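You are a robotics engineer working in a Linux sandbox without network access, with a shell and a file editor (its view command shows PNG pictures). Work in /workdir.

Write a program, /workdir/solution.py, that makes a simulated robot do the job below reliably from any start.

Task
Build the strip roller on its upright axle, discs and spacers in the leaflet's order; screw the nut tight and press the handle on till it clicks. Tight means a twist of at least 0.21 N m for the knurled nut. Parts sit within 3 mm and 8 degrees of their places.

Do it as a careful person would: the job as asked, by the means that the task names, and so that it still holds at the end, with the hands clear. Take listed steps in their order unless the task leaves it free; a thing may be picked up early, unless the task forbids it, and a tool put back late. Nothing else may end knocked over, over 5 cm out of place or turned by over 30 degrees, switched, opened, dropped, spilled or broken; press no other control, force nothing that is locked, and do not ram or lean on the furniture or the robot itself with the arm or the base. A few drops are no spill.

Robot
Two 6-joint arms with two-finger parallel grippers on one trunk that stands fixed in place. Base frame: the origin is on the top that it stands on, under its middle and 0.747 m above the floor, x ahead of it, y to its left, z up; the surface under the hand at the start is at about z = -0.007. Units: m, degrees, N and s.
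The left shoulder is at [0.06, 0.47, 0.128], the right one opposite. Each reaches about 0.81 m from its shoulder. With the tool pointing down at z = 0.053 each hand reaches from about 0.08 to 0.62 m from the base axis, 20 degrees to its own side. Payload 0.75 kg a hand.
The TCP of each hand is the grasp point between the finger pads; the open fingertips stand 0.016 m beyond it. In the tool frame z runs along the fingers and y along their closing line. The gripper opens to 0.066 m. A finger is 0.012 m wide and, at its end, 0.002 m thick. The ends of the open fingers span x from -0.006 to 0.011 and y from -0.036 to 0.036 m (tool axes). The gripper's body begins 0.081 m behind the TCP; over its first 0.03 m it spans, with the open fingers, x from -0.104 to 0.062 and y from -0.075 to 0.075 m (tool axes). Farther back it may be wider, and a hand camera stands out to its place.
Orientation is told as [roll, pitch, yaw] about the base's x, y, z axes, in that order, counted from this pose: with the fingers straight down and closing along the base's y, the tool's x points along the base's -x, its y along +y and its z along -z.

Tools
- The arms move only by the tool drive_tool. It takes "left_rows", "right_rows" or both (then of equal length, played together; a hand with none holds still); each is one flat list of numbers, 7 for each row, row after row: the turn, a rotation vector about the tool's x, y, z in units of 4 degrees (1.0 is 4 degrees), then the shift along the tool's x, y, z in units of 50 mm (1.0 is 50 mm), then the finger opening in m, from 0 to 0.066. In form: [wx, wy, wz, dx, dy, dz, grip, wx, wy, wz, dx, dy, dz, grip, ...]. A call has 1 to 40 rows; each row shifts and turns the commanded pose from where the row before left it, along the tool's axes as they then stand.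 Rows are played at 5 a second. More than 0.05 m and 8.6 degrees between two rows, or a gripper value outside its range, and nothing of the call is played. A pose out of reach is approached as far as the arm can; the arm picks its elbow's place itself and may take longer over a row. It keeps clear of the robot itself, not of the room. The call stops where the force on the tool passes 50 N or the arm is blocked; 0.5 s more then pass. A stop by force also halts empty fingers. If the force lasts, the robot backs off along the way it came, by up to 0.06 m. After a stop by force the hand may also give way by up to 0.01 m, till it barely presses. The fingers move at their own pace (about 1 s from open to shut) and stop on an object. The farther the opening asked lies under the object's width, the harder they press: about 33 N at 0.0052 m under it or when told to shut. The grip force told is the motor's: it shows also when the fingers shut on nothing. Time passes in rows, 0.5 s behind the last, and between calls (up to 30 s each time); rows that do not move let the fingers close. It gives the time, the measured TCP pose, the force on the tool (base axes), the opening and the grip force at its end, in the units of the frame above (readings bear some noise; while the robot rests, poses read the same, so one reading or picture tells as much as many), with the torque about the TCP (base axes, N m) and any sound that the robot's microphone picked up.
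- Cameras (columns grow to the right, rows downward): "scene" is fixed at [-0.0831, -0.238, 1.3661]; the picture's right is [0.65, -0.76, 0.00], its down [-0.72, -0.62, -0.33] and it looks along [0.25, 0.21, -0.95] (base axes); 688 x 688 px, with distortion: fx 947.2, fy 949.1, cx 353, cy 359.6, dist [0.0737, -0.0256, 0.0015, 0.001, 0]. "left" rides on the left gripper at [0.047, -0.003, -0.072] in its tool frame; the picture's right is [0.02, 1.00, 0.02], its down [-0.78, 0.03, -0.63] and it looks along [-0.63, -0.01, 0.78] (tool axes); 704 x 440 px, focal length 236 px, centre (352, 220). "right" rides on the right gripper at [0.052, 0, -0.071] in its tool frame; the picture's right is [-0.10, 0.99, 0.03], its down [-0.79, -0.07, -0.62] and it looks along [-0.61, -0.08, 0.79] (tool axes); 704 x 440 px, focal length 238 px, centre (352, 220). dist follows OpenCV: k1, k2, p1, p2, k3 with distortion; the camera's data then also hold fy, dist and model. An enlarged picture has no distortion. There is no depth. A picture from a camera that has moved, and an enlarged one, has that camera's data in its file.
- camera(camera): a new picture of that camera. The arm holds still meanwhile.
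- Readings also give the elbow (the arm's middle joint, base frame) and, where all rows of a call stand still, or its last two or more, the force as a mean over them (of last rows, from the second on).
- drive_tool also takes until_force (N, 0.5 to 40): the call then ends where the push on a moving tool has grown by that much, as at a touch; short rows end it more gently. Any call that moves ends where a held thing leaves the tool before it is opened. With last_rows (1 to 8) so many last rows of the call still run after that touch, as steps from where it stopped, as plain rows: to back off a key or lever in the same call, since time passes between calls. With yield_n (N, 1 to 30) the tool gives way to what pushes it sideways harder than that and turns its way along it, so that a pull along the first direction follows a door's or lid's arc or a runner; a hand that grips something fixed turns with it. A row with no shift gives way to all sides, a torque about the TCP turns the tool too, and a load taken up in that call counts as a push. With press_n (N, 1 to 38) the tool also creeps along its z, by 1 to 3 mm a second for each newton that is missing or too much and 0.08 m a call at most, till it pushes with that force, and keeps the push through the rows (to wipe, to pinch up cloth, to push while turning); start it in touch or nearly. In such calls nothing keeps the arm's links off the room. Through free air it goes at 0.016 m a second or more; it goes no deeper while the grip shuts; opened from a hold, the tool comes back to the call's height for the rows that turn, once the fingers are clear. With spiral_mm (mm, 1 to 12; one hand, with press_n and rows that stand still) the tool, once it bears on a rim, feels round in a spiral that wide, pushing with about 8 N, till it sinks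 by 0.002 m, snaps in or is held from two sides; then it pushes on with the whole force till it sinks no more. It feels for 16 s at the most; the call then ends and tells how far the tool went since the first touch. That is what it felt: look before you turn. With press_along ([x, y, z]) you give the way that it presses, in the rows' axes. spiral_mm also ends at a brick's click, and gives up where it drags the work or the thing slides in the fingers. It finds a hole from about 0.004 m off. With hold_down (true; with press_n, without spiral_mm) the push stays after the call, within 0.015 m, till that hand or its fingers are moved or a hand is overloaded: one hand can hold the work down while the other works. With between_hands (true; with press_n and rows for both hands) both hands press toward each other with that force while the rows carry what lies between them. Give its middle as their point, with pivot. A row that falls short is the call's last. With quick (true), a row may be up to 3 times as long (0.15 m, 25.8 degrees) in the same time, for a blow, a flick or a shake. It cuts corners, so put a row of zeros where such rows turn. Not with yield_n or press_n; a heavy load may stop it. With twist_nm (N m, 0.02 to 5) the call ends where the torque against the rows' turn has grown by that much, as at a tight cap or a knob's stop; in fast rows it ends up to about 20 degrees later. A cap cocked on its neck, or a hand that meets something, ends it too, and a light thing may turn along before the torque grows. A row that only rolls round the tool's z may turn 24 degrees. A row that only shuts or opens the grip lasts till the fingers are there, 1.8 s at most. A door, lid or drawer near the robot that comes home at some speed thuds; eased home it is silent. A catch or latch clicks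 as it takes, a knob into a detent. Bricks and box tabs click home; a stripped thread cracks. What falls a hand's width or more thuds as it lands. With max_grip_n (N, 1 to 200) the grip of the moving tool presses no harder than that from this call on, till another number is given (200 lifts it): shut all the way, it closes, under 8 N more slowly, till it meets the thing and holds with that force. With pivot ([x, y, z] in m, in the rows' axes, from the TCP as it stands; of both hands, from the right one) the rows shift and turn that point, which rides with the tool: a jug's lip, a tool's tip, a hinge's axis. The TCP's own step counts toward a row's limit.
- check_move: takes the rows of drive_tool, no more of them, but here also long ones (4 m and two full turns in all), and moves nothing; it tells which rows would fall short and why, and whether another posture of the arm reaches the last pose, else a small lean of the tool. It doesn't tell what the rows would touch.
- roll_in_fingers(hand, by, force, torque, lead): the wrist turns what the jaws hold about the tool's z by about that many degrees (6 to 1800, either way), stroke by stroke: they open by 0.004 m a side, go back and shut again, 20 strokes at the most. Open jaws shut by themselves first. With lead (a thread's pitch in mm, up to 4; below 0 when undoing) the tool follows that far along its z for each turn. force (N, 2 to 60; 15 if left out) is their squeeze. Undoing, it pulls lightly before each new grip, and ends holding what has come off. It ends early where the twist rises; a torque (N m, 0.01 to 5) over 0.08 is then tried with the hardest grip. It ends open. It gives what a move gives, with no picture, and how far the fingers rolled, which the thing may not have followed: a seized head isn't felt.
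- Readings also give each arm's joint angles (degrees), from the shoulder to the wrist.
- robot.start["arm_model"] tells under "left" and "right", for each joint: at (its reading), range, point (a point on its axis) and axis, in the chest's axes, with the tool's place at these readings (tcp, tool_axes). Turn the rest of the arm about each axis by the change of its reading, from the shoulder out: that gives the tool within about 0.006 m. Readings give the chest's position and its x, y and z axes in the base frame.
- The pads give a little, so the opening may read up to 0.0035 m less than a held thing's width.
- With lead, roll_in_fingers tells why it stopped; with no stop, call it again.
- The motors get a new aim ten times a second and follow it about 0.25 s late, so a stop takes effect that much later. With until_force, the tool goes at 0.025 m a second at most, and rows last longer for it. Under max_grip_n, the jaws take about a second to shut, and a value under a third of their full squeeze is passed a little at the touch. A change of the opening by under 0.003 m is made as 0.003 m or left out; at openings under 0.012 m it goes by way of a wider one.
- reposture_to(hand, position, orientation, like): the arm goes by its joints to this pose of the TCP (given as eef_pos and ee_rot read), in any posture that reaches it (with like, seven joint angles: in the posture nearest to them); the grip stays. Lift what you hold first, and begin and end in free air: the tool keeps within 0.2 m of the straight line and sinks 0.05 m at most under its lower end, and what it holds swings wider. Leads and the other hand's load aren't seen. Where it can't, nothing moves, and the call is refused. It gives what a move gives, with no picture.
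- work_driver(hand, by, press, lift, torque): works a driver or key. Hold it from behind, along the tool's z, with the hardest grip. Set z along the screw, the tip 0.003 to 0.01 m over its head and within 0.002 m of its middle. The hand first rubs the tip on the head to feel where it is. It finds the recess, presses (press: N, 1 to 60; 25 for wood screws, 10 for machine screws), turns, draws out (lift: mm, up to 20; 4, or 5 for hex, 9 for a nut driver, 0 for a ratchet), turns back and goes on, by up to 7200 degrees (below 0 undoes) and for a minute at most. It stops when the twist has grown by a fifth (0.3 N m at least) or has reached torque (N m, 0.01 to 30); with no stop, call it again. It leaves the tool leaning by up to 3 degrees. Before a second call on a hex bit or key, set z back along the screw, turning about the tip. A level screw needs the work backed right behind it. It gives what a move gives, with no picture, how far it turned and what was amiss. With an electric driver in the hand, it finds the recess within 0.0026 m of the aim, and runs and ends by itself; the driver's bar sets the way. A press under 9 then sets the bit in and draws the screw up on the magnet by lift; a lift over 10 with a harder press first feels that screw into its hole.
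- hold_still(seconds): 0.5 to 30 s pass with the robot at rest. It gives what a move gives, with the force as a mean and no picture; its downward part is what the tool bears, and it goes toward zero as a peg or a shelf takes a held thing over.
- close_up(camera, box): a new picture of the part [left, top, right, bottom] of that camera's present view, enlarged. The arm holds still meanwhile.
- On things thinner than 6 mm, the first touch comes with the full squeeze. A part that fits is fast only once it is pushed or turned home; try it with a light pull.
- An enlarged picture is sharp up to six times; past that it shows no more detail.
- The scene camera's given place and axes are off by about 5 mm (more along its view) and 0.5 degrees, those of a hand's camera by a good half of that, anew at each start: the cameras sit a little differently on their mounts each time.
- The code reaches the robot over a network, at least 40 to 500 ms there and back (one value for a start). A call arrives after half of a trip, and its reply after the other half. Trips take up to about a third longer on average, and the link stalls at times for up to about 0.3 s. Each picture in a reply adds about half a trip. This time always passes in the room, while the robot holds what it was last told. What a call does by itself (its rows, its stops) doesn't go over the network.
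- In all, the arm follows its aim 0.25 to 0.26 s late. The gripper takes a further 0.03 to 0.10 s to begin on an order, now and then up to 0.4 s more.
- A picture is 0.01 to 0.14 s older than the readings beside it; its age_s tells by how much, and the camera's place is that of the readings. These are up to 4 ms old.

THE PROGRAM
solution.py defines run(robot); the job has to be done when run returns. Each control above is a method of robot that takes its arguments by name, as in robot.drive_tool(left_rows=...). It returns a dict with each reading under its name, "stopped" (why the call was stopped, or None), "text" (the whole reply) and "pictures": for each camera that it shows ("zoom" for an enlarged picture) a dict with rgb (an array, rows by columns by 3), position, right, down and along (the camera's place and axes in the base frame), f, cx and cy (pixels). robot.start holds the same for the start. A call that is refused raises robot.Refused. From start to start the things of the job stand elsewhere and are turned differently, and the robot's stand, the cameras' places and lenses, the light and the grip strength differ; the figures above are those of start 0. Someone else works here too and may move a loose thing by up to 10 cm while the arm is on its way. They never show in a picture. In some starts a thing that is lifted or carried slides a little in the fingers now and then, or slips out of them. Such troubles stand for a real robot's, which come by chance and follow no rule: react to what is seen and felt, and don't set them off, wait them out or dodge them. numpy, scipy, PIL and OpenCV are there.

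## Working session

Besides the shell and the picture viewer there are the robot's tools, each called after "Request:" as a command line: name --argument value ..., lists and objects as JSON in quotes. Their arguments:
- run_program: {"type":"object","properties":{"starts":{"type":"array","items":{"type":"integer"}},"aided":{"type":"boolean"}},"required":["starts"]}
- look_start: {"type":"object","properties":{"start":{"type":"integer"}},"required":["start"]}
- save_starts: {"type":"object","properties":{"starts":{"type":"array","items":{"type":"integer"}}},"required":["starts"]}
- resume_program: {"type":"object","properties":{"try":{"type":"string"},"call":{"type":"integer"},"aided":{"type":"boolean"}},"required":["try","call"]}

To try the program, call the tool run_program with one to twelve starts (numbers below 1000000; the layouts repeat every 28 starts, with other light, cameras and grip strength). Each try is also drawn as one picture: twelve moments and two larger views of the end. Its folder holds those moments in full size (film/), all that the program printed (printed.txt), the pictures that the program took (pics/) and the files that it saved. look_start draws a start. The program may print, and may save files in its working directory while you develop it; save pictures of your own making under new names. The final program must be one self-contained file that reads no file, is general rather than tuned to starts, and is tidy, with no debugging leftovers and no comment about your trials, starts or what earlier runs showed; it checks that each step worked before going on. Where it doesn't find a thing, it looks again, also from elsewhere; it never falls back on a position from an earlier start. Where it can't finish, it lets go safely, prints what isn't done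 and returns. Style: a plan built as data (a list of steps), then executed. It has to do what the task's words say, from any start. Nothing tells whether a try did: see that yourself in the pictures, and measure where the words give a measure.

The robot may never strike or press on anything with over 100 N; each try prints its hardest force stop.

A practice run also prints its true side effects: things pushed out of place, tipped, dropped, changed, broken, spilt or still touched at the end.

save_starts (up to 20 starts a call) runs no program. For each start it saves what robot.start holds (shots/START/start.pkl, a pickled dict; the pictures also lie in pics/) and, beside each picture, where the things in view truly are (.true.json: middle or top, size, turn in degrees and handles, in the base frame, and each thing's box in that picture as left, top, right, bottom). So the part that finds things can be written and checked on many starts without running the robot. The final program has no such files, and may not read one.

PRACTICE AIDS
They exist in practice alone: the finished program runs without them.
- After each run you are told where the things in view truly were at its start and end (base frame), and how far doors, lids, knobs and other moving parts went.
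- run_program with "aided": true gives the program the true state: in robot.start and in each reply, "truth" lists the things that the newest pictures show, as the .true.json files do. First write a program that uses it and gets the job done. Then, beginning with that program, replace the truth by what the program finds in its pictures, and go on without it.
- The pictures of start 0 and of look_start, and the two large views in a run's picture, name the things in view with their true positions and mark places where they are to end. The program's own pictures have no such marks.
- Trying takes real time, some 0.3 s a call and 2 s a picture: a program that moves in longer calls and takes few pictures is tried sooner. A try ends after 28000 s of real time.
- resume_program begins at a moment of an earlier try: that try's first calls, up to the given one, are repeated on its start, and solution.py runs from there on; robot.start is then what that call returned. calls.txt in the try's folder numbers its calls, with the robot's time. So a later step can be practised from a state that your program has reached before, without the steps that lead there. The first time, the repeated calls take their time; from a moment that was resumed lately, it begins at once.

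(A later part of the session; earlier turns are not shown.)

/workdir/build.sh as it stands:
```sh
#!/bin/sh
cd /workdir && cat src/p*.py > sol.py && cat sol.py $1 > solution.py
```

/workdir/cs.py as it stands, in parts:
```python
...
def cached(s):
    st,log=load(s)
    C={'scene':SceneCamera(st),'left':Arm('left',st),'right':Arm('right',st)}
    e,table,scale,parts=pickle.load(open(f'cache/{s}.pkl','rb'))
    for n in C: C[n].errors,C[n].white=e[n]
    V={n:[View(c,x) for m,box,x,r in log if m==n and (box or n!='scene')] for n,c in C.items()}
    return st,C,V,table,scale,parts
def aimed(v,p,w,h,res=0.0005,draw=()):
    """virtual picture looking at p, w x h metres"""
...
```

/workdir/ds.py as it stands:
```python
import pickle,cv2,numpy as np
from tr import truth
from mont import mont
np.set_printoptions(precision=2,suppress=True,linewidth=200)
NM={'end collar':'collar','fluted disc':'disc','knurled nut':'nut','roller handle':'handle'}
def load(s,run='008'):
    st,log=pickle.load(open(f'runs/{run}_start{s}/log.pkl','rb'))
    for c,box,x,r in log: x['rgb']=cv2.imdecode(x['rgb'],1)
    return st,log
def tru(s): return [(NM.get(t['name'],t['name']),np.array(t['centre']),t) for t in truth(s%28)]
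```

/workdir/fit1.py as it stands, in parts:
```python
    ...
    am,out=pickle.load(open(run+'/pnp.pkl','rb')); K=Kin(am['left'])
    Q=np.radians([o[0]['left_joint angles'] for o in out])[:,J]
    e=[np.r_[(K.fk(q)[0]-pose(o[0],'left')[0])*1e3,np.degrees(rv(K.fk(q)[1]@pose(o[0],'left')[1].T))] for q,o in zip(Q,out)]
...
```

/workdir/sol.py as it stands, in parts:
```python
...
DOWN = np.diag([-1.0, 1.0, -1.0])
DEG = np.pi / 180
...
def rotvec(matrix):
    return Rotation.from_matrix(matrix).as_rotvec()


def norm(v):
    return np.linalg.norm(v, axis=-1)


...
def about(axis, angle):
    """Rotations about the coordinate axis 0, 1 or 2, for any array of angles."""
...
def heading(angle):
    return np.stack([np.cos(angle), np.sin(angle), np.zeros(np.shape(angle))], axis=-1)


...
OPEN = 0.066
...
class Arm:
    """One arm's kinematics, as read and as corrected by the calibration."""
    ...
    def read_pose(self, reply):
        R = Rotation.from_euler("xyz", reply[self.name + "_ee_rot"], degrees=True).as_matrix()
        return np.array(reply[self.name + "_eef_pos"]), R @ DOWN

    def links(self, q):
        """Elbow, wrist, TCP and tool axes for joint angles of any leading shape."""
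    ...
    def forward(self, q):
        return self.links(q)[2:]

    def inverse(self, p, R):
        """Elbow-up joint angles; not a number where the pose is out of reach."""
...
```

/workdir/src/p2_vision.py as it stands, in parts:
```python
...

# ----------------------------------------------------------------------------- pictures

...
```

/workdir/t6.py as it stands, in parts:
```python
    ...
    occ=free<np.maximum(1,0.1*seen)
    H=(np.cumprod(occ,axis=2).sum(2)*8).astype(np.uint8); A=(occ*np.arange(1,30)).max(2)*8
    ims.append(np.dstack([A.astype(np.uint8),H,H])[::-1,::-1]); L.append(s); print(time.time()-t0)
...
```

View /workdir/v/a.png

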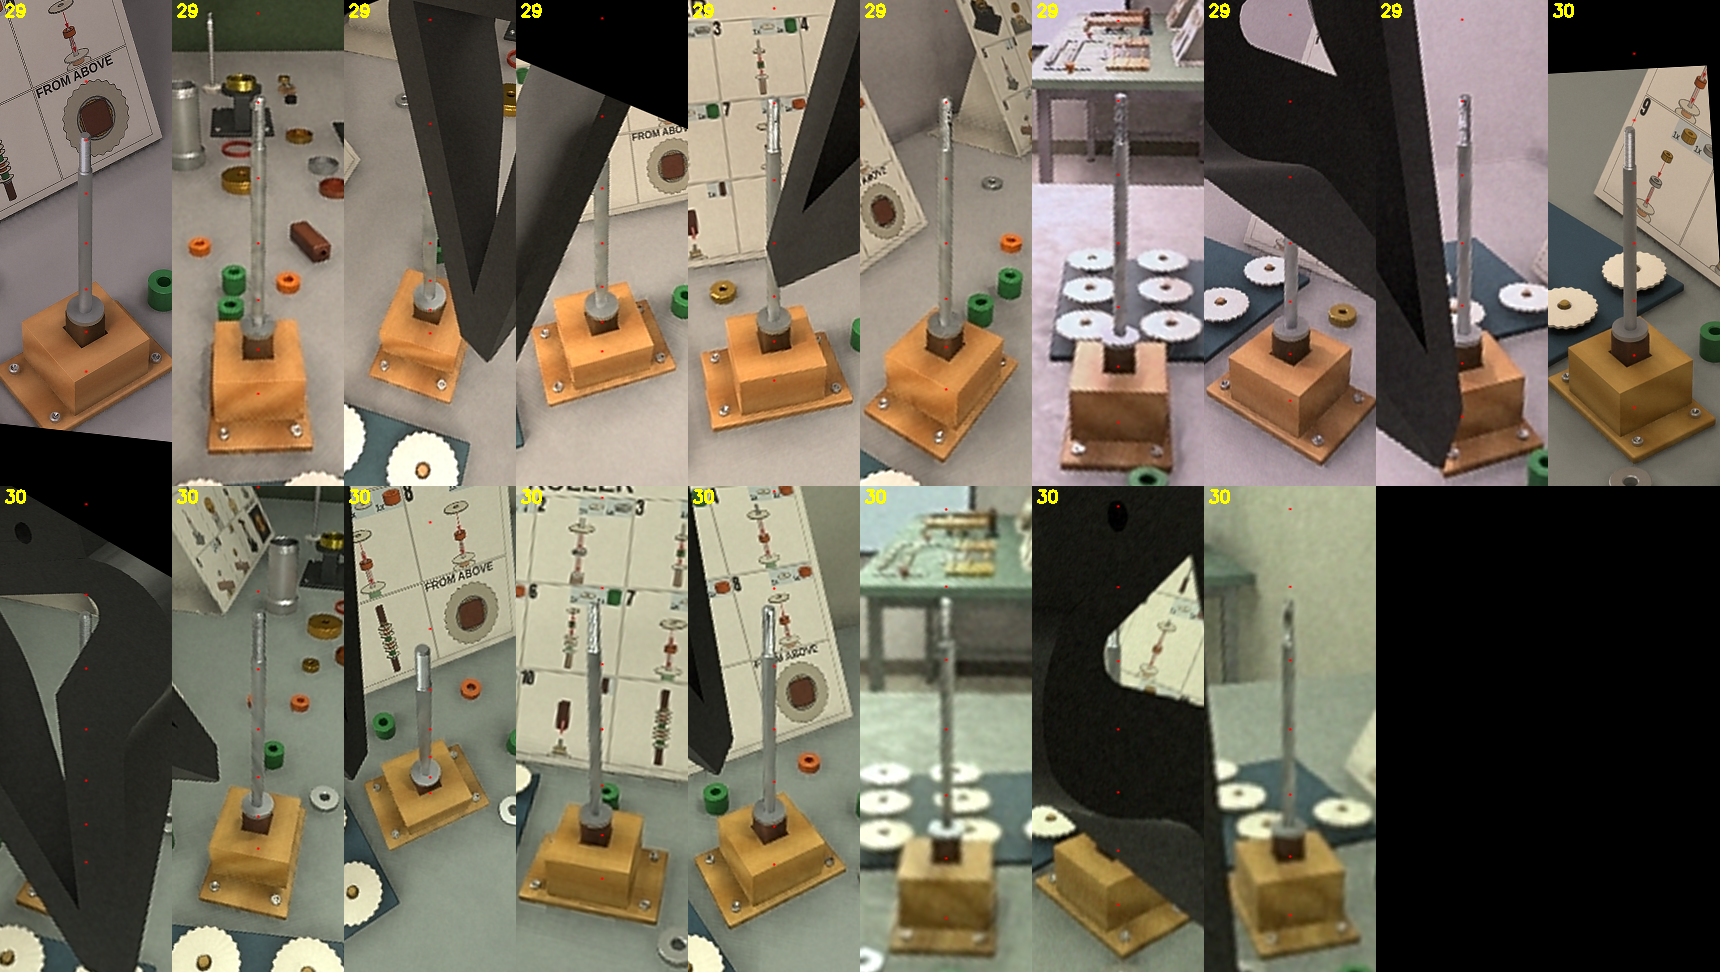

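View /workdir/v/b.png

```text
The path /workdir/v/b.png does not exist. Please provide a valid path.
```

```bash
cd /workdir && rm v/a.png; sed -i 's/np.arange(1,30)/np.arange(1,31)/' t6.py && python3 t6.py
```

```text
1.6038215160369873
1.4588782787322998
1.4492018222808838
1.4615168571472168
1.4709792137145996
1.51918625831604
```

View /workdir/v/a.png

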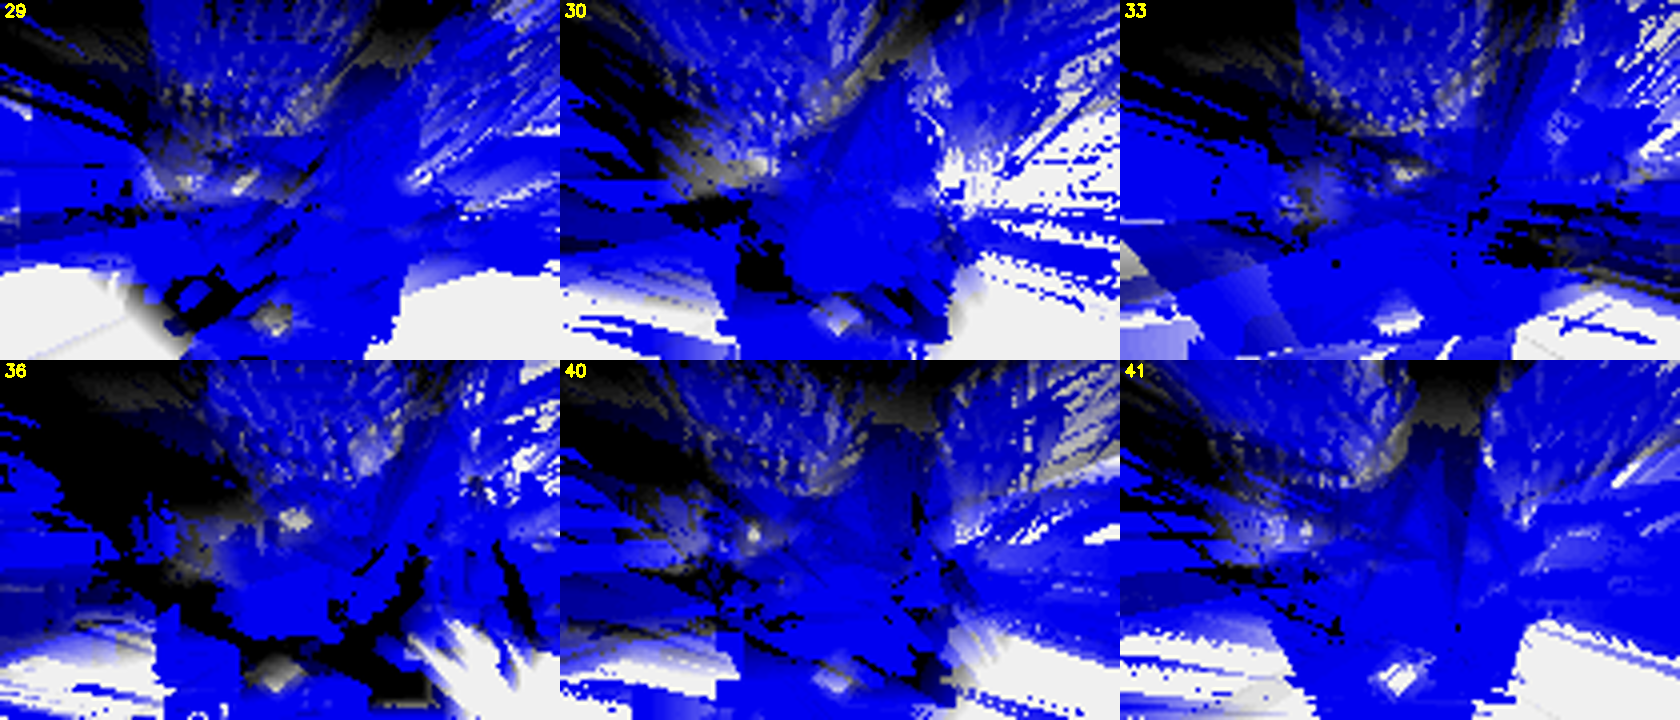

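```bash
cd /workdir
cat > x1.py <<'E'

import pickle
def run(robot):
    st=robot.start; log=[]; mv=[]
    A={h:Arm(h,st) for h in('left','right')}; Q={}
    def rows(a,path):
        p,R=a.forward(path); Rt=np.swapaxes(R[:-1],1,2)
        return np.c_[rotvec(Rt@R[1:])/(4*DEG),(Rt@np.diff(p,axis=0)[...,None])[...,0]/0.05,np.full(len(Rt),OPEN)]
    def goq(h,q,still=0):
        a=A[h]; d=q-Q[h]; n=int(np.abs(d).sum()/0.085)+2
        s=(1-np.cos(np.linspace(0,np.pi,n+1)))/2; s=np.r_[s,[1]*still]
        R=rows(a,Q[h]+s[:,None]*d)
        for i in range(0,len(R),40): r=robot.drive_tool(**{h+'_rows':R[i:i+40].ravel().tolist()})
        Q[h]=q; mv.append((h,q,d,r)); return r
    def pose(h,az,rad,z,yaw,lean,side=0):
        s=A[h].side; a=-s*az*DEG
        p=np.r_[A[h].shoulder[:2],z]+rad*heading(a)
        return A[h].inverse(p,about(2,a)@about(0,s*side*DEG)@about(1,-lean*DEG)@about(2,s*yaw*DEG)@DOWN)
    def shot(c,box,r):
        x=robot.close_up(camera=c,box=box)['pictures']['zoom'] if box else robot.camera(camera=c)['pictures'][c]
        x['rgb']=cv2.imencode('.png',x['rgb'])[1]; log.append((c,box,x,r))
    for h,a in A.items():
        p,R=a.read_pose(st); p[2]=0.34
        r=robot.drive_tool(**{h+'_rows':[0,0,0,0,0,-0.4,OPEN]*3})
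        r=robot.reposture_to(hand=h,position=p.tolist(),orientation=[0,0,0],like=r[h+'_joint angles']); Q[h]=a.inverse(p,DOWN)
    for h in A: r=goq(h,pose(h,-10,0.27,0.35,0,-8))
    for i in range(3):
        for j in range(3): shot('scene',[i*214,j*214,i*214+260,j*214+260],r)
    rng=np.random.default_rng(0)
    for h in A:
        P=[(az,0.27,0.35,0,-8) for az in range(-10,96,15)]+[(az,0.36,0.38,0,30) for az in range(86,-11,-12)]+[(30,.30,.35,-50,-5,-25),(70,.30,.35,70,0,25)]
        for k,p in enumerate(P):
            r=goq(h,pose(h,*p)); shot(h,None,r)
            if k%2: shot(h,[176,0,528,220],r)
        for k in range(14):
            while True:
                q=pose(h,rng.uniform(45,70),rng.uniform(.3,.66),rng.uniform(.35,.4),rng.uniform(-50,50),rng.uniform(0,60),rng.uniform(-20,20))
                if np.all((q>A[h].limits[:,0]+.1)&(q<A[h].limits[:,1]-.1)) and q[4]>0.4 and q[2]>0.6: break
            goq(h,q)
            for j in range(3): goq(h,Q[h]+rng.normal(size=6)*DEG*1.0,still=3*(j==2))
            mv.append((h,Q[h],np.zeros(6),robot.hold_still(seconds=1+4*(k%2))))
        r=goq(h,pose(h,-10,0.27,0.35,0,-8))
    print(mv[-3][3]['text'][:900]); print(np.degrees(A['left'].limits).round().tolist())
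    pickle.dump((dict(st),log),open('log.pkl','wb')); pickle.dump(mv,open('mv.pkl','wb'))
E
./build.sh x1.py; python3 - <<'E'
from cs import *
st,log=load(29)
for h in ('left','right'):
  a=Arm(h,st); s=a.side
  for az,rad,z,yaw,lean,side in [(-10,0.27,0.35,0,-8,0),(86,0.36,0.38,0,30,0),(30,.30,.35,-50,-5,-25),(70,.30,.35,70,0,25)]:
    b=-s*az*DEG
    print(a.inverse(np.r_[a.shoulder[:2],z]+rad*heading(b),about(2,b)@about(0,s*side*DEG)@about(1,-lean*DEG)@about(2,s*yaw*DEG)@DOWN)/DEG)
print(a.limits.T/DEG)
for i in range(28):
    st=pickle.load(open(f'shots/{i}/start.pkl','rb'))
    print(i,*[(np.round(st[h+'_eef_pos'],2),np.round(st[h+'_ee_rot'])) for h in('left','right')]) if i<5 else 0
    for h in('left','right'):
        a=Arm(h,st);p,R=a.read_pose(st);p[2]=.34
        if not (a.inverse(p,DOWN)[2]>0.4): print('unreach',i,h,norm(p[:2]-a.shoulder[:2]))
E
```

```text
[ 10.    -7.37  74.9    0.   120.47   0.  ]
[-86.   -14.05  80.57  -0.    83.48   0.  ]
[-15.16  -2.68  73.23 -26.04 118.8   55.12]
[-85.72  -5.92  76.76  26.43 113.93 -75.85]
[-10.    -7.37  74.9   -0.   120.47  -0.  ]
[ 86.   -14.05  80.57   0.    83.48  -0.  ]
[ 15.16  -2.68  73.23  26.04 118.8  -55.12]
[ 85.72  -5.92  76.76 -26.43 113.93  75.85]
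[[-175. -104.    2. -175. -105. -175.]
 [ 175.   70.  178.  175.  126.  175.]]
0 (array([0.32, 0.16, 0.27]), array([ 1.,  1., -0.])) (array([ 0.28, -0.08,  0.27]), array([-1.,  1.,  1.]))
unreach 0 right 0.449844884376826
1 (array([0.38, 0.34, 0.27]), array([0., 1., 0.])) (array([ 0.3 , -0.47,  0.32]), array([0., 1., 0.]))
2 (array([0.3 , 0.29, 0.34]), array([0., 1., 0.])) (array([ 0.3 , -0.47,  0.32]), array([-0.,  1.,  0.]))
3 (array([0.31, 0.18, 0.29]), array([ 1.,  1., -0.])) (array([ 0.34, -0.11,  0.27]), array([-1.,  1.,  0.]))
unreach 3 right 0.45656473801641756
4 (array([0.28, 0.22, 0.3 ]), array([ 1.,  1., -0.])) (array([ 0.28, -0.05,  0.27]), array([-1.,  1.,  1.]))
unreach 4 right 0.4707766455549807
unreach 5 left 0.44697575996915084
unreach 6 left 0.44903524360566616
unreach 9 right 0.4482532543105515
unreach 10 left 0.44602534681338457
unreach 11 left 0.46914272881501634
unreach 15 right 0.47073331090969117
unreach 16 right 0.44923175533348036
unreach 19 right 0.44303265116693147
unreach 21 right 0.4726144834852186
unreach 23 right 0.4660333571752134
unreach 24 right 0.4955010090807081
unreach 26 left 0.4522896638217593
unreach 27 left 0.45309642461621785
```

```bash
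cd /workdir && python3 - <<'E'
s=open('x1.py').read()
s=s.replace("""p[2]=0.34
        r=robot.drive_tool(**{h+'_rows':[0,0,0,0,0,-0.4,OPEN]*3})""","""p[2]+=0.03; p[:2]+=0.1*(a.shoulder-p)[:2]; r=st""")
open('x1.py','w').write(s)
E
./build.sh x1.py
```

```text
(no output)
```

Request:
run_program --starts '[31,34,35,37,52,53]' --aided true

```text
start 31: the program ran to its end; ended at 570 s after 257 calls; force stops 0; side effects: none; picture: runs/009_start31/film.png
truly, at the start (base frame, m): end collar middle [0.391, -0.166, 0.001], turned 108.0 degrees; fluted disc middle [0.266, 0.212, 0.017], turned 110.0 degrees; wide spacer middle [0.237, -0.022, 0.009], turned -35.0 degrees; fluted disc middle [0.276, 0.282, 0.017], turned 75.0 degrees; narrow spacer middle [0.23, -0.203, 0.003], turned -76.0 degrees; fluted disc middle [0.285, 0.352, 0.017], turned -77.0 degrees; narrow spacer middle [0.33, -0.085, 0.003], turned -79.0 degrees; fluted disc middle [0.34, 0.205, 0.017], turned 74.0 degrees; wide spacer middle [0.411, -0.006, 0.009], turned -177.0 degrees; fluted disc middle [0.346, 0.273, 0.017], turned -87.0 degrees; narrow spacer middle [0.215, -0.288, 0.003], turned -141.0 degrees; fluted disc middle [0.357, 0.344, 0.017], turned 83.0 degrees; narrow spacer middle [0.222, 0.1, 0.003], turned 130.0 degrees; fluted disc middle [0.412, 0.195, 0.017], turned -82.0 degrees; end collar middle [0.335, -0.247, 0.001], turned 78.0 degrees; knurled nut middle [0.455, -0.068, 0.003], turned 178.0 degrees
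truly, at the end (base frame, m): end collar middle [0.391, -0.166, 0.001], turned 108.0 degrees; fluted disc middle [0.266, 0.212, 0.017], turned 110.0 degrees; wide spacer middle [0.237, -0.022, 0.009], turned -35.0 degrees; fluted disc middle [0.276, 0.282, 0.017], turned 75.0 degrees; narrow spacer middle [0.23, -0.203, 0.003], turned -76.0 degrees; fluted disc middle [0.285, 0.352, 0.017], turned -77.0 degrees; narrow spacer middle [0.33, -0.085, 0.003], turned -79.0 degrees; fluted disc middle [0.34, 0.205, 0.017], turned 74.0 degrees; wide spacer middle [0.411, -0.006, 0.009], turned -177.0 degrees; fluted disc middle [0.346, 0.273, 0.017], turned -87.0 degrees; narrow spacer middle [0.215, -0.288, 0.003], turned -141.0 degrees; fluted disc middle [0.357, 0.344, 0.017], turned 83.0 degrees; narrow spacer middle [0.222, 0.1, 0.003], turned 130.0 degrees; fluted disc middle [0.412, 0.195, 0.017], turned -82.0 degrees; end collar middle [0.335, -0.247, 0.001], turned 78.0 degrees; knurled nut middle [0.455, -0.068, 0.003], turned 178.0 degrees
clock: 554.2
left_eef_pos: [0.3239, 0.5162, 0.3452]
left_ee_rot: [0.3, 9.1, 9.8]
left_contact_force: [-4.7, -1.0, -5.3]
left_mean force: [-5.02, -1.62, -5.47]
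left_wrist_torque: [0.03, -0.08, 0.02]
left_width: 0.066
left_grip_force: 0.0
left_joint angles: [-9.8, -7.5, 0.0, 76.2, -0.3, 120.5, -0.1]
left_elbow: [0.0801, 0.473, 0.4331]
right_eef_pos: [0.3339, -0.007, 0.3556]
right_ee_rot: [29.2, -56.6, 36.2]
right_contact_force: [-1.5, -1.4, -5.4]
right_mean force: [-1.78, -1.22, -4.88]
right_wrist_torque: [0.08, -0.21, -0.01]
right_width: 0.066
right_grip_force: 0.0
right_joint angles: [54.4, 1.7, 0.0, 83.5, 23.1, 36.8, -8.7]
right_elbow: [0.1001, -0.4152, 0.4259]
right joints allow a turn about the tool's z of: [180.0, -160.0]
chest position: [-0.0001, -0.0, 0.1281]
chest axes: [[1.0, 0.0, 0.0], [0.0, 1.0, 0.0], [0.0, 0.0, 1.0]]
[[-175.0, 175.0], [-104.0, 70.0], [2.0, 178.0], [-175.0, 175.0], [-105.0, 126.0], [-175.0, 175.0]]

start 34: the program ran to its end; ended at 601 s after 257 calls; force stops 0; side effects: none; picture: runs/009_start34/film.png
truly, at the start (base frame, m): end collar middle [0.294, -0.223, 0.001], turned 50.0 degrees; fluted disc middle [0.229, 0.117, 0.018], turned 80.0 degrees; wide spacer middle [0.363, -0.269, 0.009], turned 146.0 degrees; fluted disc middle [0.23, 0.194, 0.018], turned -97.0 degrees; narrow spacer middle [0.318, -0.357, 0.003], turned 89.0 degrees; fluted disc middle [0.232, 0.272, 0.018], turned 90.0 degrees; narrow spacer middle [0.208, -0.257, 0.003], turned 31.0 degrees; fluted disc middle [0.309, 0.116, 0.018], turned -93.0 degrees; wide spacer middle [0.423, -0.054, 0.009], turned -176.0 degrees; fluted disc middle [0.313, 0.194, 0.018], turned -80.0 degrees; narrow spacer middle [0.338, -0.161, 0.003], turned -126.0 degrees; fluted disc middle [0.314, 0.27, 0.018], turned -94.0 degrees; narrow spacer middle [0.237, -0.005, 0.003], turned -122.0 degrees; fluted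 disc middle [0.391, 0.116, 0.018], turned -114.0 degrees; end collar middle [0.274, -0.097, 0.001], turned -159.0 degrees; knurled nut middle [0.139, 0.0, 0.002], turned -54.0 degrees
truly, at the end (base frame, m): end collar middle [0.294, -0.223, 0.001], turned 50.0 degrees; fluted disc middle [0.229, 0.117, 0.018], turned 80.0 degrees; wide spacer middle [0.363, -0.269, 0.009], turned 146.0 degrees; fluted disc middle [0.23, 0.194, 0.018], turned -97.0 degrees; narrow spacer middle [0.318, -0.357, 0.003], turned 89.0 degrees; fluted disc middle [0.232, 0.272, 0.018], turned 90.0 degrees; narrow spacer middle [0.208, -0.257, 0.003], turned 31.0 degrees; fluted disc middle [0.309, 0.116, 0.018], turned -93.0 degrees; wide spacer middle [0.423, -0.054, 0.009], turned -176.0 degrees; fluted disc middle [0.313, 0.194, 0.018], turned -80.0 degrees; narrow spacer middle [0.338, -0.161, 0.003], turned -126.0 degrees; fluted disc middle [0.314, 0.27, 0.018], turned -94.0 degrees; narrow spacer middle [0.237, -0.005, 0.003], turned -122.0 degrees; fluted disc middle [0.391, 0.116, 0.018], turned -114.0 degrees; end collar middle [0.274, -0.097, 0.001], turned -159.0 degrees; knurled nut middle [0.139, 0.0, 0.002], turned -54.0 degrees
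clock: 585.2
left_eef_pos: [0.3248, 0.5174, 0.3455]
left_ee_rot: [0.1, 9.0, 10.0]
left_contact_force: [-6.8, -2.1, -6.2]
left_mean force: [-5.32, -1.65, -6.1]
left_wrist_torque: [0.07, -0.09, 0.05]
left_width: 0.066
left_grip_force: 0.0
left_joint angles: [-10.1, -7.3, 0.0, 75.9, -0.1, 120.4, -0.2]
left_elbow: [0.081, 0.474, 0.4332]
right_eef_pos: [0.3321, -0.0068, 0.3593]
right_ee_rot: [30.2, -56.8, 35.4]
right_contact_force: [-5.2, -5.3, -5.8]
right_mean force: [-5.07, -4.02, -5.14]
right_wrist_torque: [0.06, -0.04, -0.11]
right_width: 0.066
right_grip_force: 0.0
right_joint angles: [54.5, 1.4, 0.0, 83.3, 23.5, 36.8, -8.6]
right_elbow: [0.099, -0.415, 0.4262]
right joints allow a turn about the tool's z of: [180.0, -160.0]
chest position: [-0.0002, -0.0, 0.1278]
chest axes: [[1.0, 0.0, 0.0], [0.0, 1.0, 0.0], [0.0, 0.0, 1.0]]
[[-175.0, 175.0], [-104.0, 70.0], [2.0, 178.0], [-175.0, 175.0], [-105.0, 126.0], [-175.0, 175.0]]

start 35: the program ran to its end; ended at 558 s after 257 calls; force stops 0; side effects: none; picture: runs/009_start35/film.png
truly, at the start (base frame, m): end collar middle [0.15, 0.129, -0.002], turned 24.0 degrees; fluted disc middle [0.3, 0.178, 0.014], turned -94.0 degrees; wide spacer middle [0.396, -0.256, 0.006], turned -82.0 degrees; fluted disc middle [0.297, 0.248, 0.014], turned 115.0 degrees; narrow spacer middle [0.346, 0.12, 0.0], turned -121.0 degrees; fluted disc middle [0.294, 0.32, 0.014], turned 80.0 degrees; narrow spacer middle [0.295, -0.016, 0.0], turned -162.0 degrees; fluted disc middle [0.371, 0.181, 0.014], turned -79.0 degrees; wide spacer middle [0.323, -0.115, 0.006], turned -171.0 degrees; fluted disc middle [0.37, 0.252, 0.014], turned -80.0 degrees; narrow spacer middle [0.177, -0.135, 0.0], turned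 -30.0 degrees; fluted disc middle [0.367, 0.32, 0.014], turned -71.0 degrees; narrow spacer middle [0.241, -0.251, 0.0], turned -13.0 degrees; fluted disc middle [0.446, 0.184, 0.014], turned 96.0 degrees; end collar middle [0.298, 0.057, -0.002], turned 5.0 degrees; knurled nut middle [0.502, -0.168, 0.0], turned -162.0 degrees
truly, at the end (base frame, m): end collar middle [0.15, 0.129, -0.002], turned 24.0 degrees; fluted disc middle [0.3, 0.178, 0.014], turned -94.0 degrees; wide spacer middle [0.396, -0.256, 0.006], turned -82.0 degrees; fluted disc middle [0.297, 0.248, 0.014], turned 115.0 degrees; narrow spacer middle [0.346, 0.12, 0.0], turned -121.0 degrees; fluted disc middle [0.294, 0.32, 0.014], turned 80.0 degrees; narrow spacer middle [0.295, -0.016, 0.0], turned -162.0 degrees; fluted disc middle [0.371, 0.181, 0.014], turned -79.0 degrees; wide spacer middle [0.323, -0.115, 0.006], turned -171.0 degrees; fluted disc middle [0.37, 0.252, 0.014], turned -80.0 degrees; narrow spacer middle [0.177, -0.135, 0.0], turned -30.0 degrees; fluted disc middle [0.367, 0.32, 0.014], turned -71.0 degrees; narrow spacer middle [0.241, -0.251, 0.0], turned -13.0 degrees; fluted disc middle [0.446, 0.184, 0.014], turned 96.0 degrees; end collar middle [0.298, 0.057, -0.002], turned 5.0 degrees; knurled nut middle [0.502, -0.168, 0.0], turned -162.0 degrees
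clock: 542.4
left_eef_pos: [0.3242, 0.5164, 0.3447]
left_ee_rot: [0.0, 8.9, 9.7]
left_contact_force: [-4.1, -2.0, -5.6]
left_mean force: [-4.47, -1.74, -4.63]
left_wrist_torque: [-0.02, 0.0, 0.07]
left_width: 0.066
left_grip_force: 0.1
left_joint angles: [-9.9, -7.5, 0.0, 76.2, -0.1, 120.3, -0.3]
left_elbow: [0.0798, 0.473, 0.4329]
right_eef_pos: [0.3334, -0.0078, 0.3572]
right_ee_rot: [30.3, -56.5, 35.2]
right_contact_force: [-4.4, -3.2, -4.6]
right_mean force: [-3.57, -2.39, -5.08]
right_wrist_torque: [0.1, -0.06, -0.08]
right_width: 0.066
right_grip_force: 0.1
right_joint angles: [54.2, 1.5, 0.0, 83.5, 23.8, 36.9, -8.8]
right_elbow: [0.0988, -0.4152, 0.4258]
right joints allow a turn about the tool's z of: [180.0, -160.0]
chest position: [-0.0001, -0.0001, 0.128]
chest axes: [[1.0, 0.0, 0.0], [0.0, 1.0, 0.0], [0.0, 0.0, 1.0]]
[[-175.0, 175.0], [-104.0, 70.0], [2.0, 178.0], [-175.0, 175.0], [-105.0, 126.0], [-175.0, 175.0]]

start 37: the program ran to its end; ended at 591 s after 257 calls; force stops 0; side effects: none; picture: runs/009_start37/film.png
truly, at the start (base frame, m): end collar middle [0.453, -0.032, -0.006], turned 9.0 degrees; fluted disc middle [0.275, 0.104, 0.011], turned 120.0 degrees; wide spacer middle [0.288, -0.32, 0.002], turned -25.0 degrees; fluted disc middle [0.261, 0.18, 0.011], turned 111.0 degrees; narrow spacer middle [0.487, -0.097, -0.004], turned -27.0 degrees; fluted disc middle [0.244, 0.253, 0.011], turned 112.0 degrees; narrow spacer middle [0.432, -0.156, -0.004], turned 131.0 degrees; fluted disc middle [0.353, 0.12, 0.011], turned 122.0 degrees; wide spacer middle [0.314, -0.097, 0.002], turned -78.0 degrees; fluted disc middle [0.338, 0.195, 0.011], turned 91.0 degrees; narrow spacer middle [0.254, -0.189, -0.004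], turned 99.0 degrees; fluted disc middle [0.322, 0.268, 0.011], turned -87.0 degrees; narrow spacer middle [0.172, -0.037, -0.004], turned 11.0 degrees; fluted disc middle [0.433, 0.137, 0.011], turned -56.0 degrees; end collar middle [0.452, -0.308, -0.006], turned 104.0 degrees; knurled nut middle [0.119, -0.051, -0.004], turned -130.0 degrees
truly, at the end (base frame, m): end collar middle [0.453, -0.032, -0.006], turned 9.0 degrees; fluted disc middle [0.275, 0.104, 0.011], turned 120.0 degrees; wide spacer middle [0.288, -0.32, 0.002], turned -25.0 degrees; fluted disc middle [0.261, 0.18, 0.011], turned 111.0 degrees; narrow spacer middle [0.487, -0.097, -0.004], turned -27.0 degrees; fluted disc middle [0.244, 0.253, 0.011], turned 112.0 degrees; narrow spacer middle [0.432, -0.156, -0.004], turned 131.0 degrees; fluted disc middle [0.353, 0.12, 0.011], turned 122.0 degrees; wide spacer middle [0.314, -0.097, 0.002], turned -78.0 degrees; fluted disc middle [0.338, 0.195, 0.011], turned 91.0 degrees; narrow spacer middle [0.254, -0.189, -0.004], turned 99.0 degrees; fluted disc middle [0.322, 0.268, 0.011], turned -87.0 degrees; narrow spacer middle [0.172, -0.037, -0.004], turned 11.0 degrees; fluted disc middle [0.433, 0.137, 0.011], turned -56.0 degrees; end collar middle [0.452, -0.308, -0.006], turned 104.0 degrees; knurled nut middle [0.119, -0.051, -0.004], turned -130.0 degrees
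clock: 574.9
left_eef_pos: [0.3233, 0.5168, 0.3453]
left_ee_rot: [0.0, 9.1, 10.0]
left_contact_force: [-6.1, -1.0, -6.6]
left_mean force: [-6.24, -2.15, -6.91]
left_wrist_torque: [0.05, -0.12, 0.1]
left_width: 0.066
left_grip_force: 0.0
left_joint angles: [-10.0, -7.5, 0.0, 76.2, 0.0, 120.5, -0.1]
left_elbow: [0.079, 0.4728, 0.4331]
right_eef_pos: [0.3329, -0.0079, 0.3601]
right_ee_rot: [30.2, -56.7, 35.4]
right_contact_force: [-4.4, -3.2, -5.4]
right_mean force: [-4.15, -3.69, -5.26]
right_wrist_torque: [0.07, -0.08, -0.1]
right_width: 0.066
right_grip_force: 0.0
right_joint angles: [54.2, 1.4, 0.0, 83.1, 23.7, 37.2, -8.8]
right_elbow: [0.099, -0.416, 0.426]
right joints allow a turn about the tool's z of: [180.0, -160.0]
chest position: [0.0001, 0.0001, 0.1279]
chest axes: [[1.0, 0.0, 0.0], [0.0, 1.0, 0.0], [0.0, 0.0, 1.0]]
[[-175.0, 175.0], [-104.0, 70.0], [2.0, 178.0], [-175.0, 175.0], [-105.0, 126.0], [-175.0, 175.0]]

start 52: the program ran to its end; ended at 612 s after 257 calls; force stops 0; side effects: none; picture: runs/009_start52/film.png
truly, at the start (base frame, m): end collar middle [0.164, 0.058, -0.002], turned 57.0 degrees; fluted disc middle [0.274, 0.197, 0.015], turned -63.0 degrees; wide spacer middle [0.304, -0.003, 0.007], turned -102.0 degrees; fluted disc middle [0.273, 0.277, 0.015], turned 55.0 degrees; narrow spacer middle [0.184, -0.122, 0.0], turned 103.0 degrees; fluted disc middle [0.274, 0.356, 0.015], turned 70.0 degrees; narrow spacer middle [0.476, -0.032, 0.0], turned -16.0 degrees; fluted disc middle [0.359, 0.198, 0.015], turned -103.0 degrees; wide spacer middle [0.237, -0.021, 0.007], turned 0.0 degrees; fluted disc middle [0.357, 0.278, 0.015], turned -106.0 degrees; narrow spacer middle [0.186, 0.123, 0.0], turned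 -53.0 degrees; fluted disc middle [0.354, 0.356, 0.015], turned 101.0 degrees; narrow spacer middle [0.343, -0.079, 0.0], turned -159.0 degrees; fluted disc middle [0.439, 0.198, 0.015], turned 103.0 degrees; end collar middle [0.292, -0.111, -0.002], turned 43.0 degrees; knurled nut middle [0.172, 0.173, 0.0], turned 121.0 degrees
truly, at the end (base frame, m): end collar middle [0.164, 0.058, -0.002], turned 57.0 degrees; fluted disc middle [0.274, 0.197, 0.015], turned -63.0 degrees; wide spacer middle [0.304, -0.003, 0.007], turned -102.0 degrees; fluted disc middle [0.273, 0.277, 0.015], turned 55.0 degrees; narrow spacer middle [0.184, -0.122, 0.0], turned 103.0 degrees; fluted disc middle [0.274, 0.356, 0.015], turned 70.0 degrees; narrow spacer middle [0.476, -0.032, 0.0], turned -16.0 degrees; fluted disc middle [0.359, 0.198, 0.015], turned -103.0 degrees; wide spacer middle [0.237, -0.021, 0.007], turned 0.0 degrees; fluted disc middle [0.357, 0.278, 0.015], turned -106.0 degrees; narrow spacer middle [0.186, 0.123, 0.0], turned -53.0 degrees; fluted disc middle [0.354, 0.356, 0.015], turned 101.0 degrees; narrow spacer middle [0.343, -0.079, 0.0], turned -159.0 degrees; fluted disc middle [0.439, 0.198, 0.015], turned 103.0 degrees; end collar middle [0.292, -0.111, -0.002], turned 43.0 degrees; knurled nut middle [0.172, 0.173, 0.0], turned 121.0 degrees
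clock: 595.9
left_eef_pos: [0.324, 0.516, 0.3456]
left_ee_rot: [0.2, 8.7, 9.9]
left_contact_force: [-6.2, -2.6, -5.6]
left_mean force: [-5.51, -2.14, -6.52]
left_wrist_torque: [0.0, -0.12, 0.08]
left_width: 0.0661
left_grip_force: 0.1
left_joint angles: [-9.8, -7.6, 0.0, 76.1, -0.2, 120.3, 0.0]
left_elbow: [0.0791, 0.473, 0.4329]
right_eef_pos: [0.3343, -0.0069, 0.3564]
right_ee_rot: [30.0, -56.6, 35.4]
right_contact_force: [-2.5, -1.5, -4.4]
right_mean force: [-2.35, -0.95, -4.54]
right_wrist_torque: [0.07, -0.08, -0.11]
right_width: 0.0661
right_grip_force: 0.1
right_joint angles: [54.2, 1.7, 0.0, 83.4, 23.6, 36.8, -8.8]
right_elbow: [0.1001, -0.414, 0.426]
right joints allow a turn about the tool's z of: [180.0, -160.0]
chest position: [-0.0001, -0.0001, 0.1279]
chest axes: [[1.0, 0.0, 0.0], [0.0, 1.0, 0.0], [0.0, 0.0, 1.0]]
[[-175.0, 175.0], [-104.0, 70.0], [2.0, 178.0], [-175.0, 175.0], [-105.0, 126.0], [-175.0, 175.0]]

start 53: the program ran to its end; ended at 560 s after 257 calls; force stops 0; side effects: none; picture: runs/009_start53/film.png
truly, at the start (base frame, m): end collar middle [0.192, -0.08, -0.006], turned -98.0 degrees; fluted disc middle [0.263, 0.262, 0.009], turned 93.0 degrees; wide spacer middle [0.369, -0.062, 0.001], turned 81.0 degrees; fluted disc middle [0.259, 0.331, 0.009], turned -94.0 degrees; narrow spacer middle [0.238, 0.175, -0.004], turned 34.0 degrees; fluted disc middle [0.259, 0.401, 0.009], turned -92.0 degrees; narrow spacer middle [0.382, 0.019, -0.004], turned 145.0 degrees; fluted disc middle [0.336, 0.263, 0.009], turned 105.0 degrees; wide spacer middle [0.307, -0.203, 0.001], turned 136.0 degrees; fluted disc middle [0.331, 0.334, 0.009], turned -62.0 degrees; narrow spacer middle [0.296, 0.064, -0.004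], turned -174.0 degrees; fluted disc middle [0.33, 0.404, 0.009], turned -75.0 degrees; narrow spacer middle [0.177, 0.111, -0.004], turned 21.0 degrees; fluted disc middle [0.408, 0.265, 0.009], turned 87.0 degrees; end collar middle [0.34, 0.177, -0.006], turned -113.0 degrees; knurled nut middle [0.327, -0.026, -0.005], turned -76.0 degrees
truly, at the end (base frame, m): end collar middle [0.192, -0.08, -0.006], turned -98.0 degrees; fluted disc middle [0.263, 0.262, 0.009], turned 93.0 degrees; wide spacer middle [0.369, -0.062, 0.001], turned 81.0 degrees; fluted disc middle [0.259, 0.331, 0.009], turned -94.0 degrees; narrow spacer middle [0.238, 0.175, -0.004], turned 34.0 degrees; fluted disc middle [0.259, 0.401, 0.009], turned -92.0 degrees; narrow spacer middle [0.382, 0.019, -0.004], turned 145.0 degrees; fluted disc middle [0.336, 0.263, 0.009], turned 105.0 degrees; wide spacer middle [0.307, -0.203, 0.001], turned 136.0 degrees; fluted disc middle [0.331, 0.334, 0.009], turned -62.0 degrees; narrow spacer middle [0.296, 0.064, -0.004], turned -174.0 degrees; fluted disc middle [0.33, 0.404, 0.009], turned -75.0 degrees; narrow spacer middle [0.177, 0.111, -0.004], turned 21.0 degrees; fluted disc middle [0.408, 0.265, 0.009], turned 87.0 degrees; end collar middle [0.34, 0.177, -0.006], turned -113.0 degrees; knurled nut middle [0.327, -0.026, -0.005], turned -76.0 degrees
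clock: 544.4
left_eef_pos: [0.3238, 0.5166, 0.3449]
left_ee_rot: [0.0, 9.3, 9.9]
left_contact_force: [-4.7, -2.1, -6.9]
left_mean force: [-5.4, -2.02, -6.74]
left_wrist_torque: [-0.02, -0.1, 0.06]
left_width: 0.0661
left_grip_force: 0.1
left_joint angles: [-10.0, -7.4, 0.0, 76.1, -0.1, 120.6, -0.2]
left_elbow: [0.08, 0.4742, 0.4327]
right_eef_pos: [0.3336, -0.0069, 0.3589]
right_ee_rot: [29.9, -56.8, 35.7]
right_contact_force: [-1.4, -1.3, -3.5]
right_mean force: [-2.62, -2.52, -4.03]
right_wrist_torque: [-0.01, -0.01, 0.09]
right_width: 0.0661
right_grip_force: 0.0
right_joint angles: [54.3, 1.6, 0.0, 83.1, 23.6, 37.0, -8.9]
right_elbow: [0.1, -0.4151, 0.4258]
right joints allow a turn about the tool's z of: [180.0, -160.0]
chest position: [0.0001, 0.0, 0.128]
chest axes: [[1.0, 0.0, 0.0], [0.0, 1.0, 0.0], [0.0, 0.0, 1.0]]
[[-175.0, 175.0], [-104.0, 70.0], [2.0, 178.0], [-175.0, 175.0], [-105.0, 126.0], [-175.0, 175.0]]
```

```bash
cd /workdir && cat > t7.py <<'E'
from cs import *
import matplotlib; matplotlib.use('Agg'); import matplotlib.pyplot as plt
def jac(a,q):
    p,R=a.forward(q); P,Rs=a.forward(q+1e-5*np.eye(6)); return np.c_[P-p,rotvec(Rs@R.T)].T/1e-5
def feats(a,q):
    e,w,p,R=a.links(q); E,W,P,_=a.links(q+1e-5*np.eye(6))
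    return np.c_[(E-e)[:,2],(W-w)[:,2],(P-p)[:,2]]/-1e-5
rows=[]
for s in (31,34,35,37,52,53):
    st,_=pickle.load(open(f'runs/009_start{s}/log.pkl','rb')); mv=pickle.load(open(f'runs/009_start{s}/mv.pkl','rb'))
    A={h:Arm(h,st) for h in('left','right')}; last={}
    for h,q,d,r in mv:
        a=A[h]; qr=a.inverse(*a.read_pose(r)); w=np.r_[r[h+'_contact_force'],r[h+'_wrist_torque']]
        rows.append((s,h=='left',(qr-q)/DEG,d/DEG,feats(a,qr),jac(a,qr).T@w,(qr-last.get(h,qr))/DEG)); last[h]=qr
S,H,E,D,F,T,DQ=map(np.array,zip(*rows))
print(np.abs(E).max(0))
fig,ax=plt.subplots(3,6,figsize=(20,10))
for j in range(6):
    m=abs(D[:,j])>2
    c=np.linalg.lstsq(np.c_[F[m,j],np.sign(D[m,j])],E[m,j],rcond=1e-6)[0]; res=E[:,j]-F[:,j]@c[:3]
    k=np.linalg.lstsq(np.c_[F[:,j],T[:,j]],E[:,j],rcond=1e-6)[0]
    print(j,c,(res[m]-c[3]*np.sign(D[m,j])).std().round(2),[(-res*np.sign(D[:,j]))[m&(S==s)&(H==h)].mean().round(2).item() for s in set(S) for h in(0,1)],'torque',k,(E[:,j]-np.c_[F[:,j],T[:,j]]@k).std().round(2),'creep',DQ[(D==0).all(1),j].std().round(3))
    ax[0,j].plot(np.arcsinh(D[:,j]),res,'.',ms=3); ax[1,j].scatter(F[:,j,2],E[:,j],c=np.clip(D[:,j],-2,2),s=5); ax[2,j].plot(T[:,j],res,'.',ms=3)
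plt.tight_layout();plt.savefig('v/a.png',dpi=75)
E
python3 t7.py
```

```text
Traceback (most recent call last):
  File "/workdir/t7.py", line 2, in <module>
    import matplotlib; matplotlib.use('Agg'); import matplotlib.pyplot as plt
    ^^^^^^^^^^^^^^^^^
ModuleNotFoundError: No module named 'matplotlib'
```

View /workdir/v/a.png

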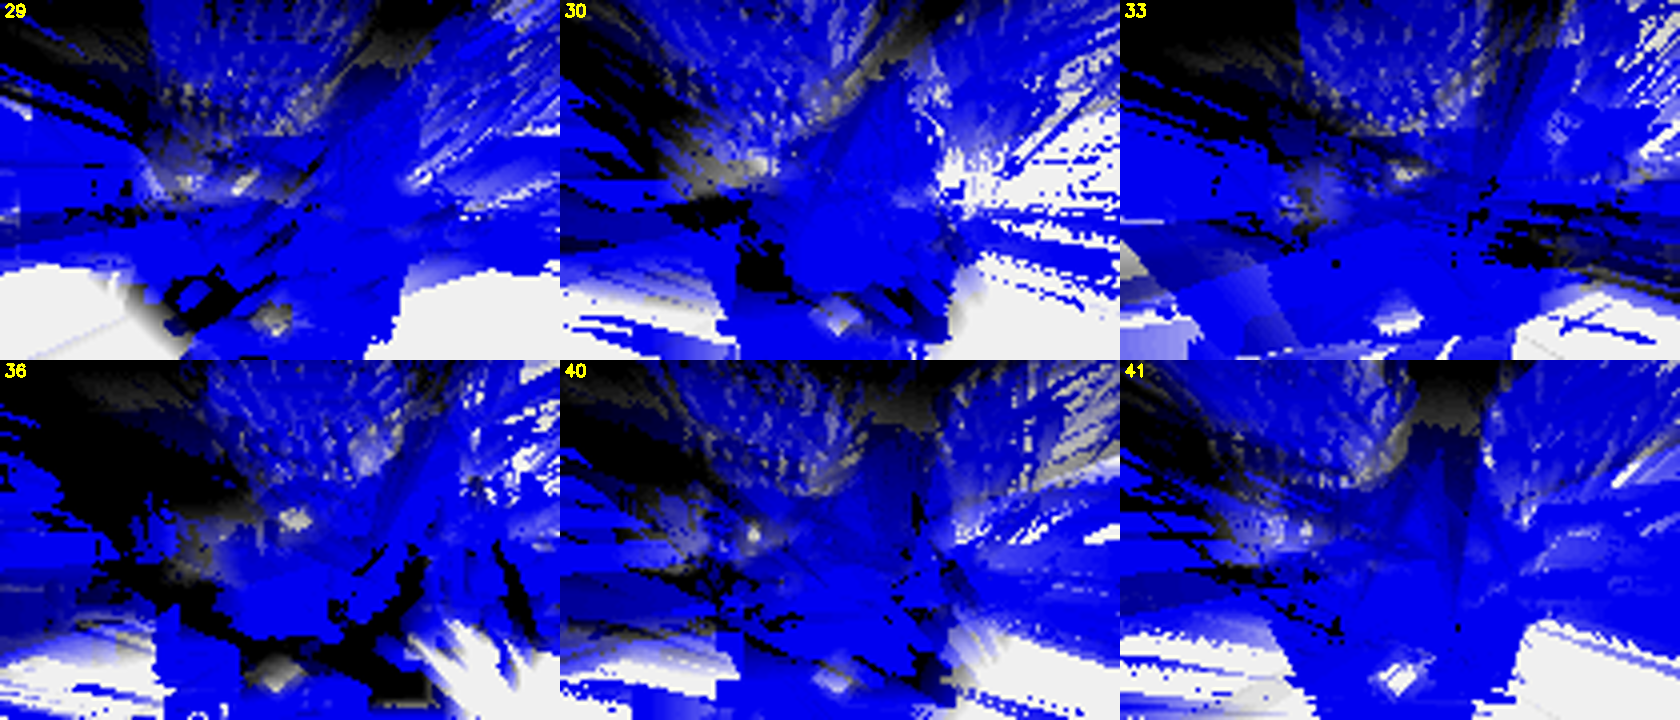

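```bash
cd /workdir && rm v/a.png; sed -i '/matplotlib/d;/plt\./d;/ax\[0/d' t7.py && cat >> t7.py <<'E'
for j in range(6):
    m=abs(D[:,j])>2
    f=F[:,j]@[1,1,1]; sg=np.sign(D[:,j])
    X_=np.c_[np.ones(len(f)),F[:,j],sg,sg*abs(f)]
    c=np.linalg.lstsq(X_[m],E[m,j],rcond=1e-6)[0]; r=E[:,j]-X_@c
    print(j,c,r[m].std().round(3),'by size',[(r*sg)[(abs(DQ[:,j])>a)&(abs(DQ[:,j])<b)].mean().round(2).item() for a,b in((.1,.3),(.3,1),(1,3),(3,10),(10,200))],[(r*sg)[(abs(DQ[:,j])>a)&(abs(DQ[:,j])<b)].std().round(2).item() for a,b in((.1,.3),(.3,1),(1,3),(3,10),(10,200))], 'bias',[r[m&(S==s)&(H==h)].mean().round(2).item() for s in set(S) for h in(0,1)])
E
python3 t7.py
```

```text
[1.28 1.85 2.51 1.08 1.24 1.27]
0 [ 0.    0.    0.   -0.35] 0.26 [0.39, 0.32, 0.33, 0.35, 0.36, 0.39, 0.31, 0.34, 0.41, 0.34, 0.33, 0.35] torque [0.   0.   0.   0.43] 0.36 creep 0.016
1 [ 1.25  2.35 -0.8  -0.52] 0.21 [0.53, 0.53, 0.46, 0.55, 0.48, 0.57, 0.48, 0.56, 0.51, 0.59, 0.44, 0.57] torque [-1.12  2.69 -0.72  0.06] 0.46 creep 0.013
2 [ 0.   -0.53  2.49 -0.47] 0.38 [0.42, 0.52, 0.36, 0.53, 0.44, 0.63, 0.35, 0.56, 0.43, 0.64, 0.26, 0.54] torque [ 0.   -0.78  2.6   0.14] 0.39 creep 0.023
3 [ 0.    0.    1.67 -0.19] 0.27 [0.08, 0.24, 0.12, 0.2, 0.18, 0.25, 0.17, 0.19, 0.15, 0.25, 0.2, 0.18] torque [ 0.    0.    1.73 -0.  ] 0.29 creep 0.019
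4 [ 0.   -0.    2.14 -0.12] 0.29 [0.11, 0.11, 0.14, 0.14, 0.12, 0.14, 0.13, 0.18, 0.15, 0.23, -0.04, 0.11] torque [0.   0.   2.34 0.02] 0.3 creep 0.019
5 [ 0.    0.    0.   -0.32] 0.31 [0.33, 0.31, 0.25, 0.37, 0.34, 0.32, 0.36, 0.29, 0.23, 0.34, 0.37, 0.32] torque [0.   0.   0.   2.17] 0.31 creep 0.025
0 [-0.02  0.    0.    0.   -0.35  0.  ] 0.257 by size [0.13, 0.05, 0.12, -0.03, -0.02] [0.38, 0.31, 0.31, 0.26, 0.24] bias [0.18, -0.16, 0.15, -0.14, 0.14, -0.15, 0.18, -0.17, 0.16, -0.15, 0.12, -0.15]
1 [ 1.81  7.44 -4.74 -0.12 -0.25 -0.36] 0.198 by size [0.22, 0.05, -0.02, 0.0, 0.0] [0.38, 0.27, 0.2, 0.16, 0.22] bias [0.14, -0.04, 0.04, -0.06, 0.03, -0.1, 0.07, -0.03, -0.03, -0.08, 0.17, -0.08]
2 [-1.76  0.    6.14  2.2   0.15 -1.01] 0.371 by size [0.23, 0.18, 0.23, 0.11, -0.07] [0.4, 0.43, 0.46, 0.38, 0.39] bias [-0.26, 0.08, -0.14, 0.12, -0.18, 0.2, -0.21, 0.18, -0.03, 0.31, -0.3, 0.24]
3 [ 0.01  0.    0.    1.52 -0.16 -0.66] 0.268 by size [0.11, 0.08, 0.1, 0.08, -0.05] [0.22, 0.27, 0.33, 0.29, 0.21] bias [-0.18, 0.22, -0.24, 0.22, -0.13, 0.2, -0.28, 0.19, -0.17, 0.09, -0.17, 0.19]
4 [ 0.17  0.    0.    0.81 -0.17  0.12] 0.274 by size [0.02, 0.07, 0.05, 0.03, -0.0] [0.21, 0.27, 0.27, 0.21, 0.29] bias [0.1, -0.09, 0.09, -0.04, 0.14, -0.06, 0.1, -0.08, -0.01, -0.13, 0.06, -0.08]
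5 [-0.09  0.    0.    0.   -0.31  0.  ] 0.309 by size [0.25, 0.07, 0.01, 0.13, -0.0] [0.28, 0.33, 0.35, 0.22, 0.32] bias [0.1, -0.22, 0.23, -0.22, 0.11, -0.14, 0.19, -0.14, 0.17, -0.15, 0.18, -0.11]
```

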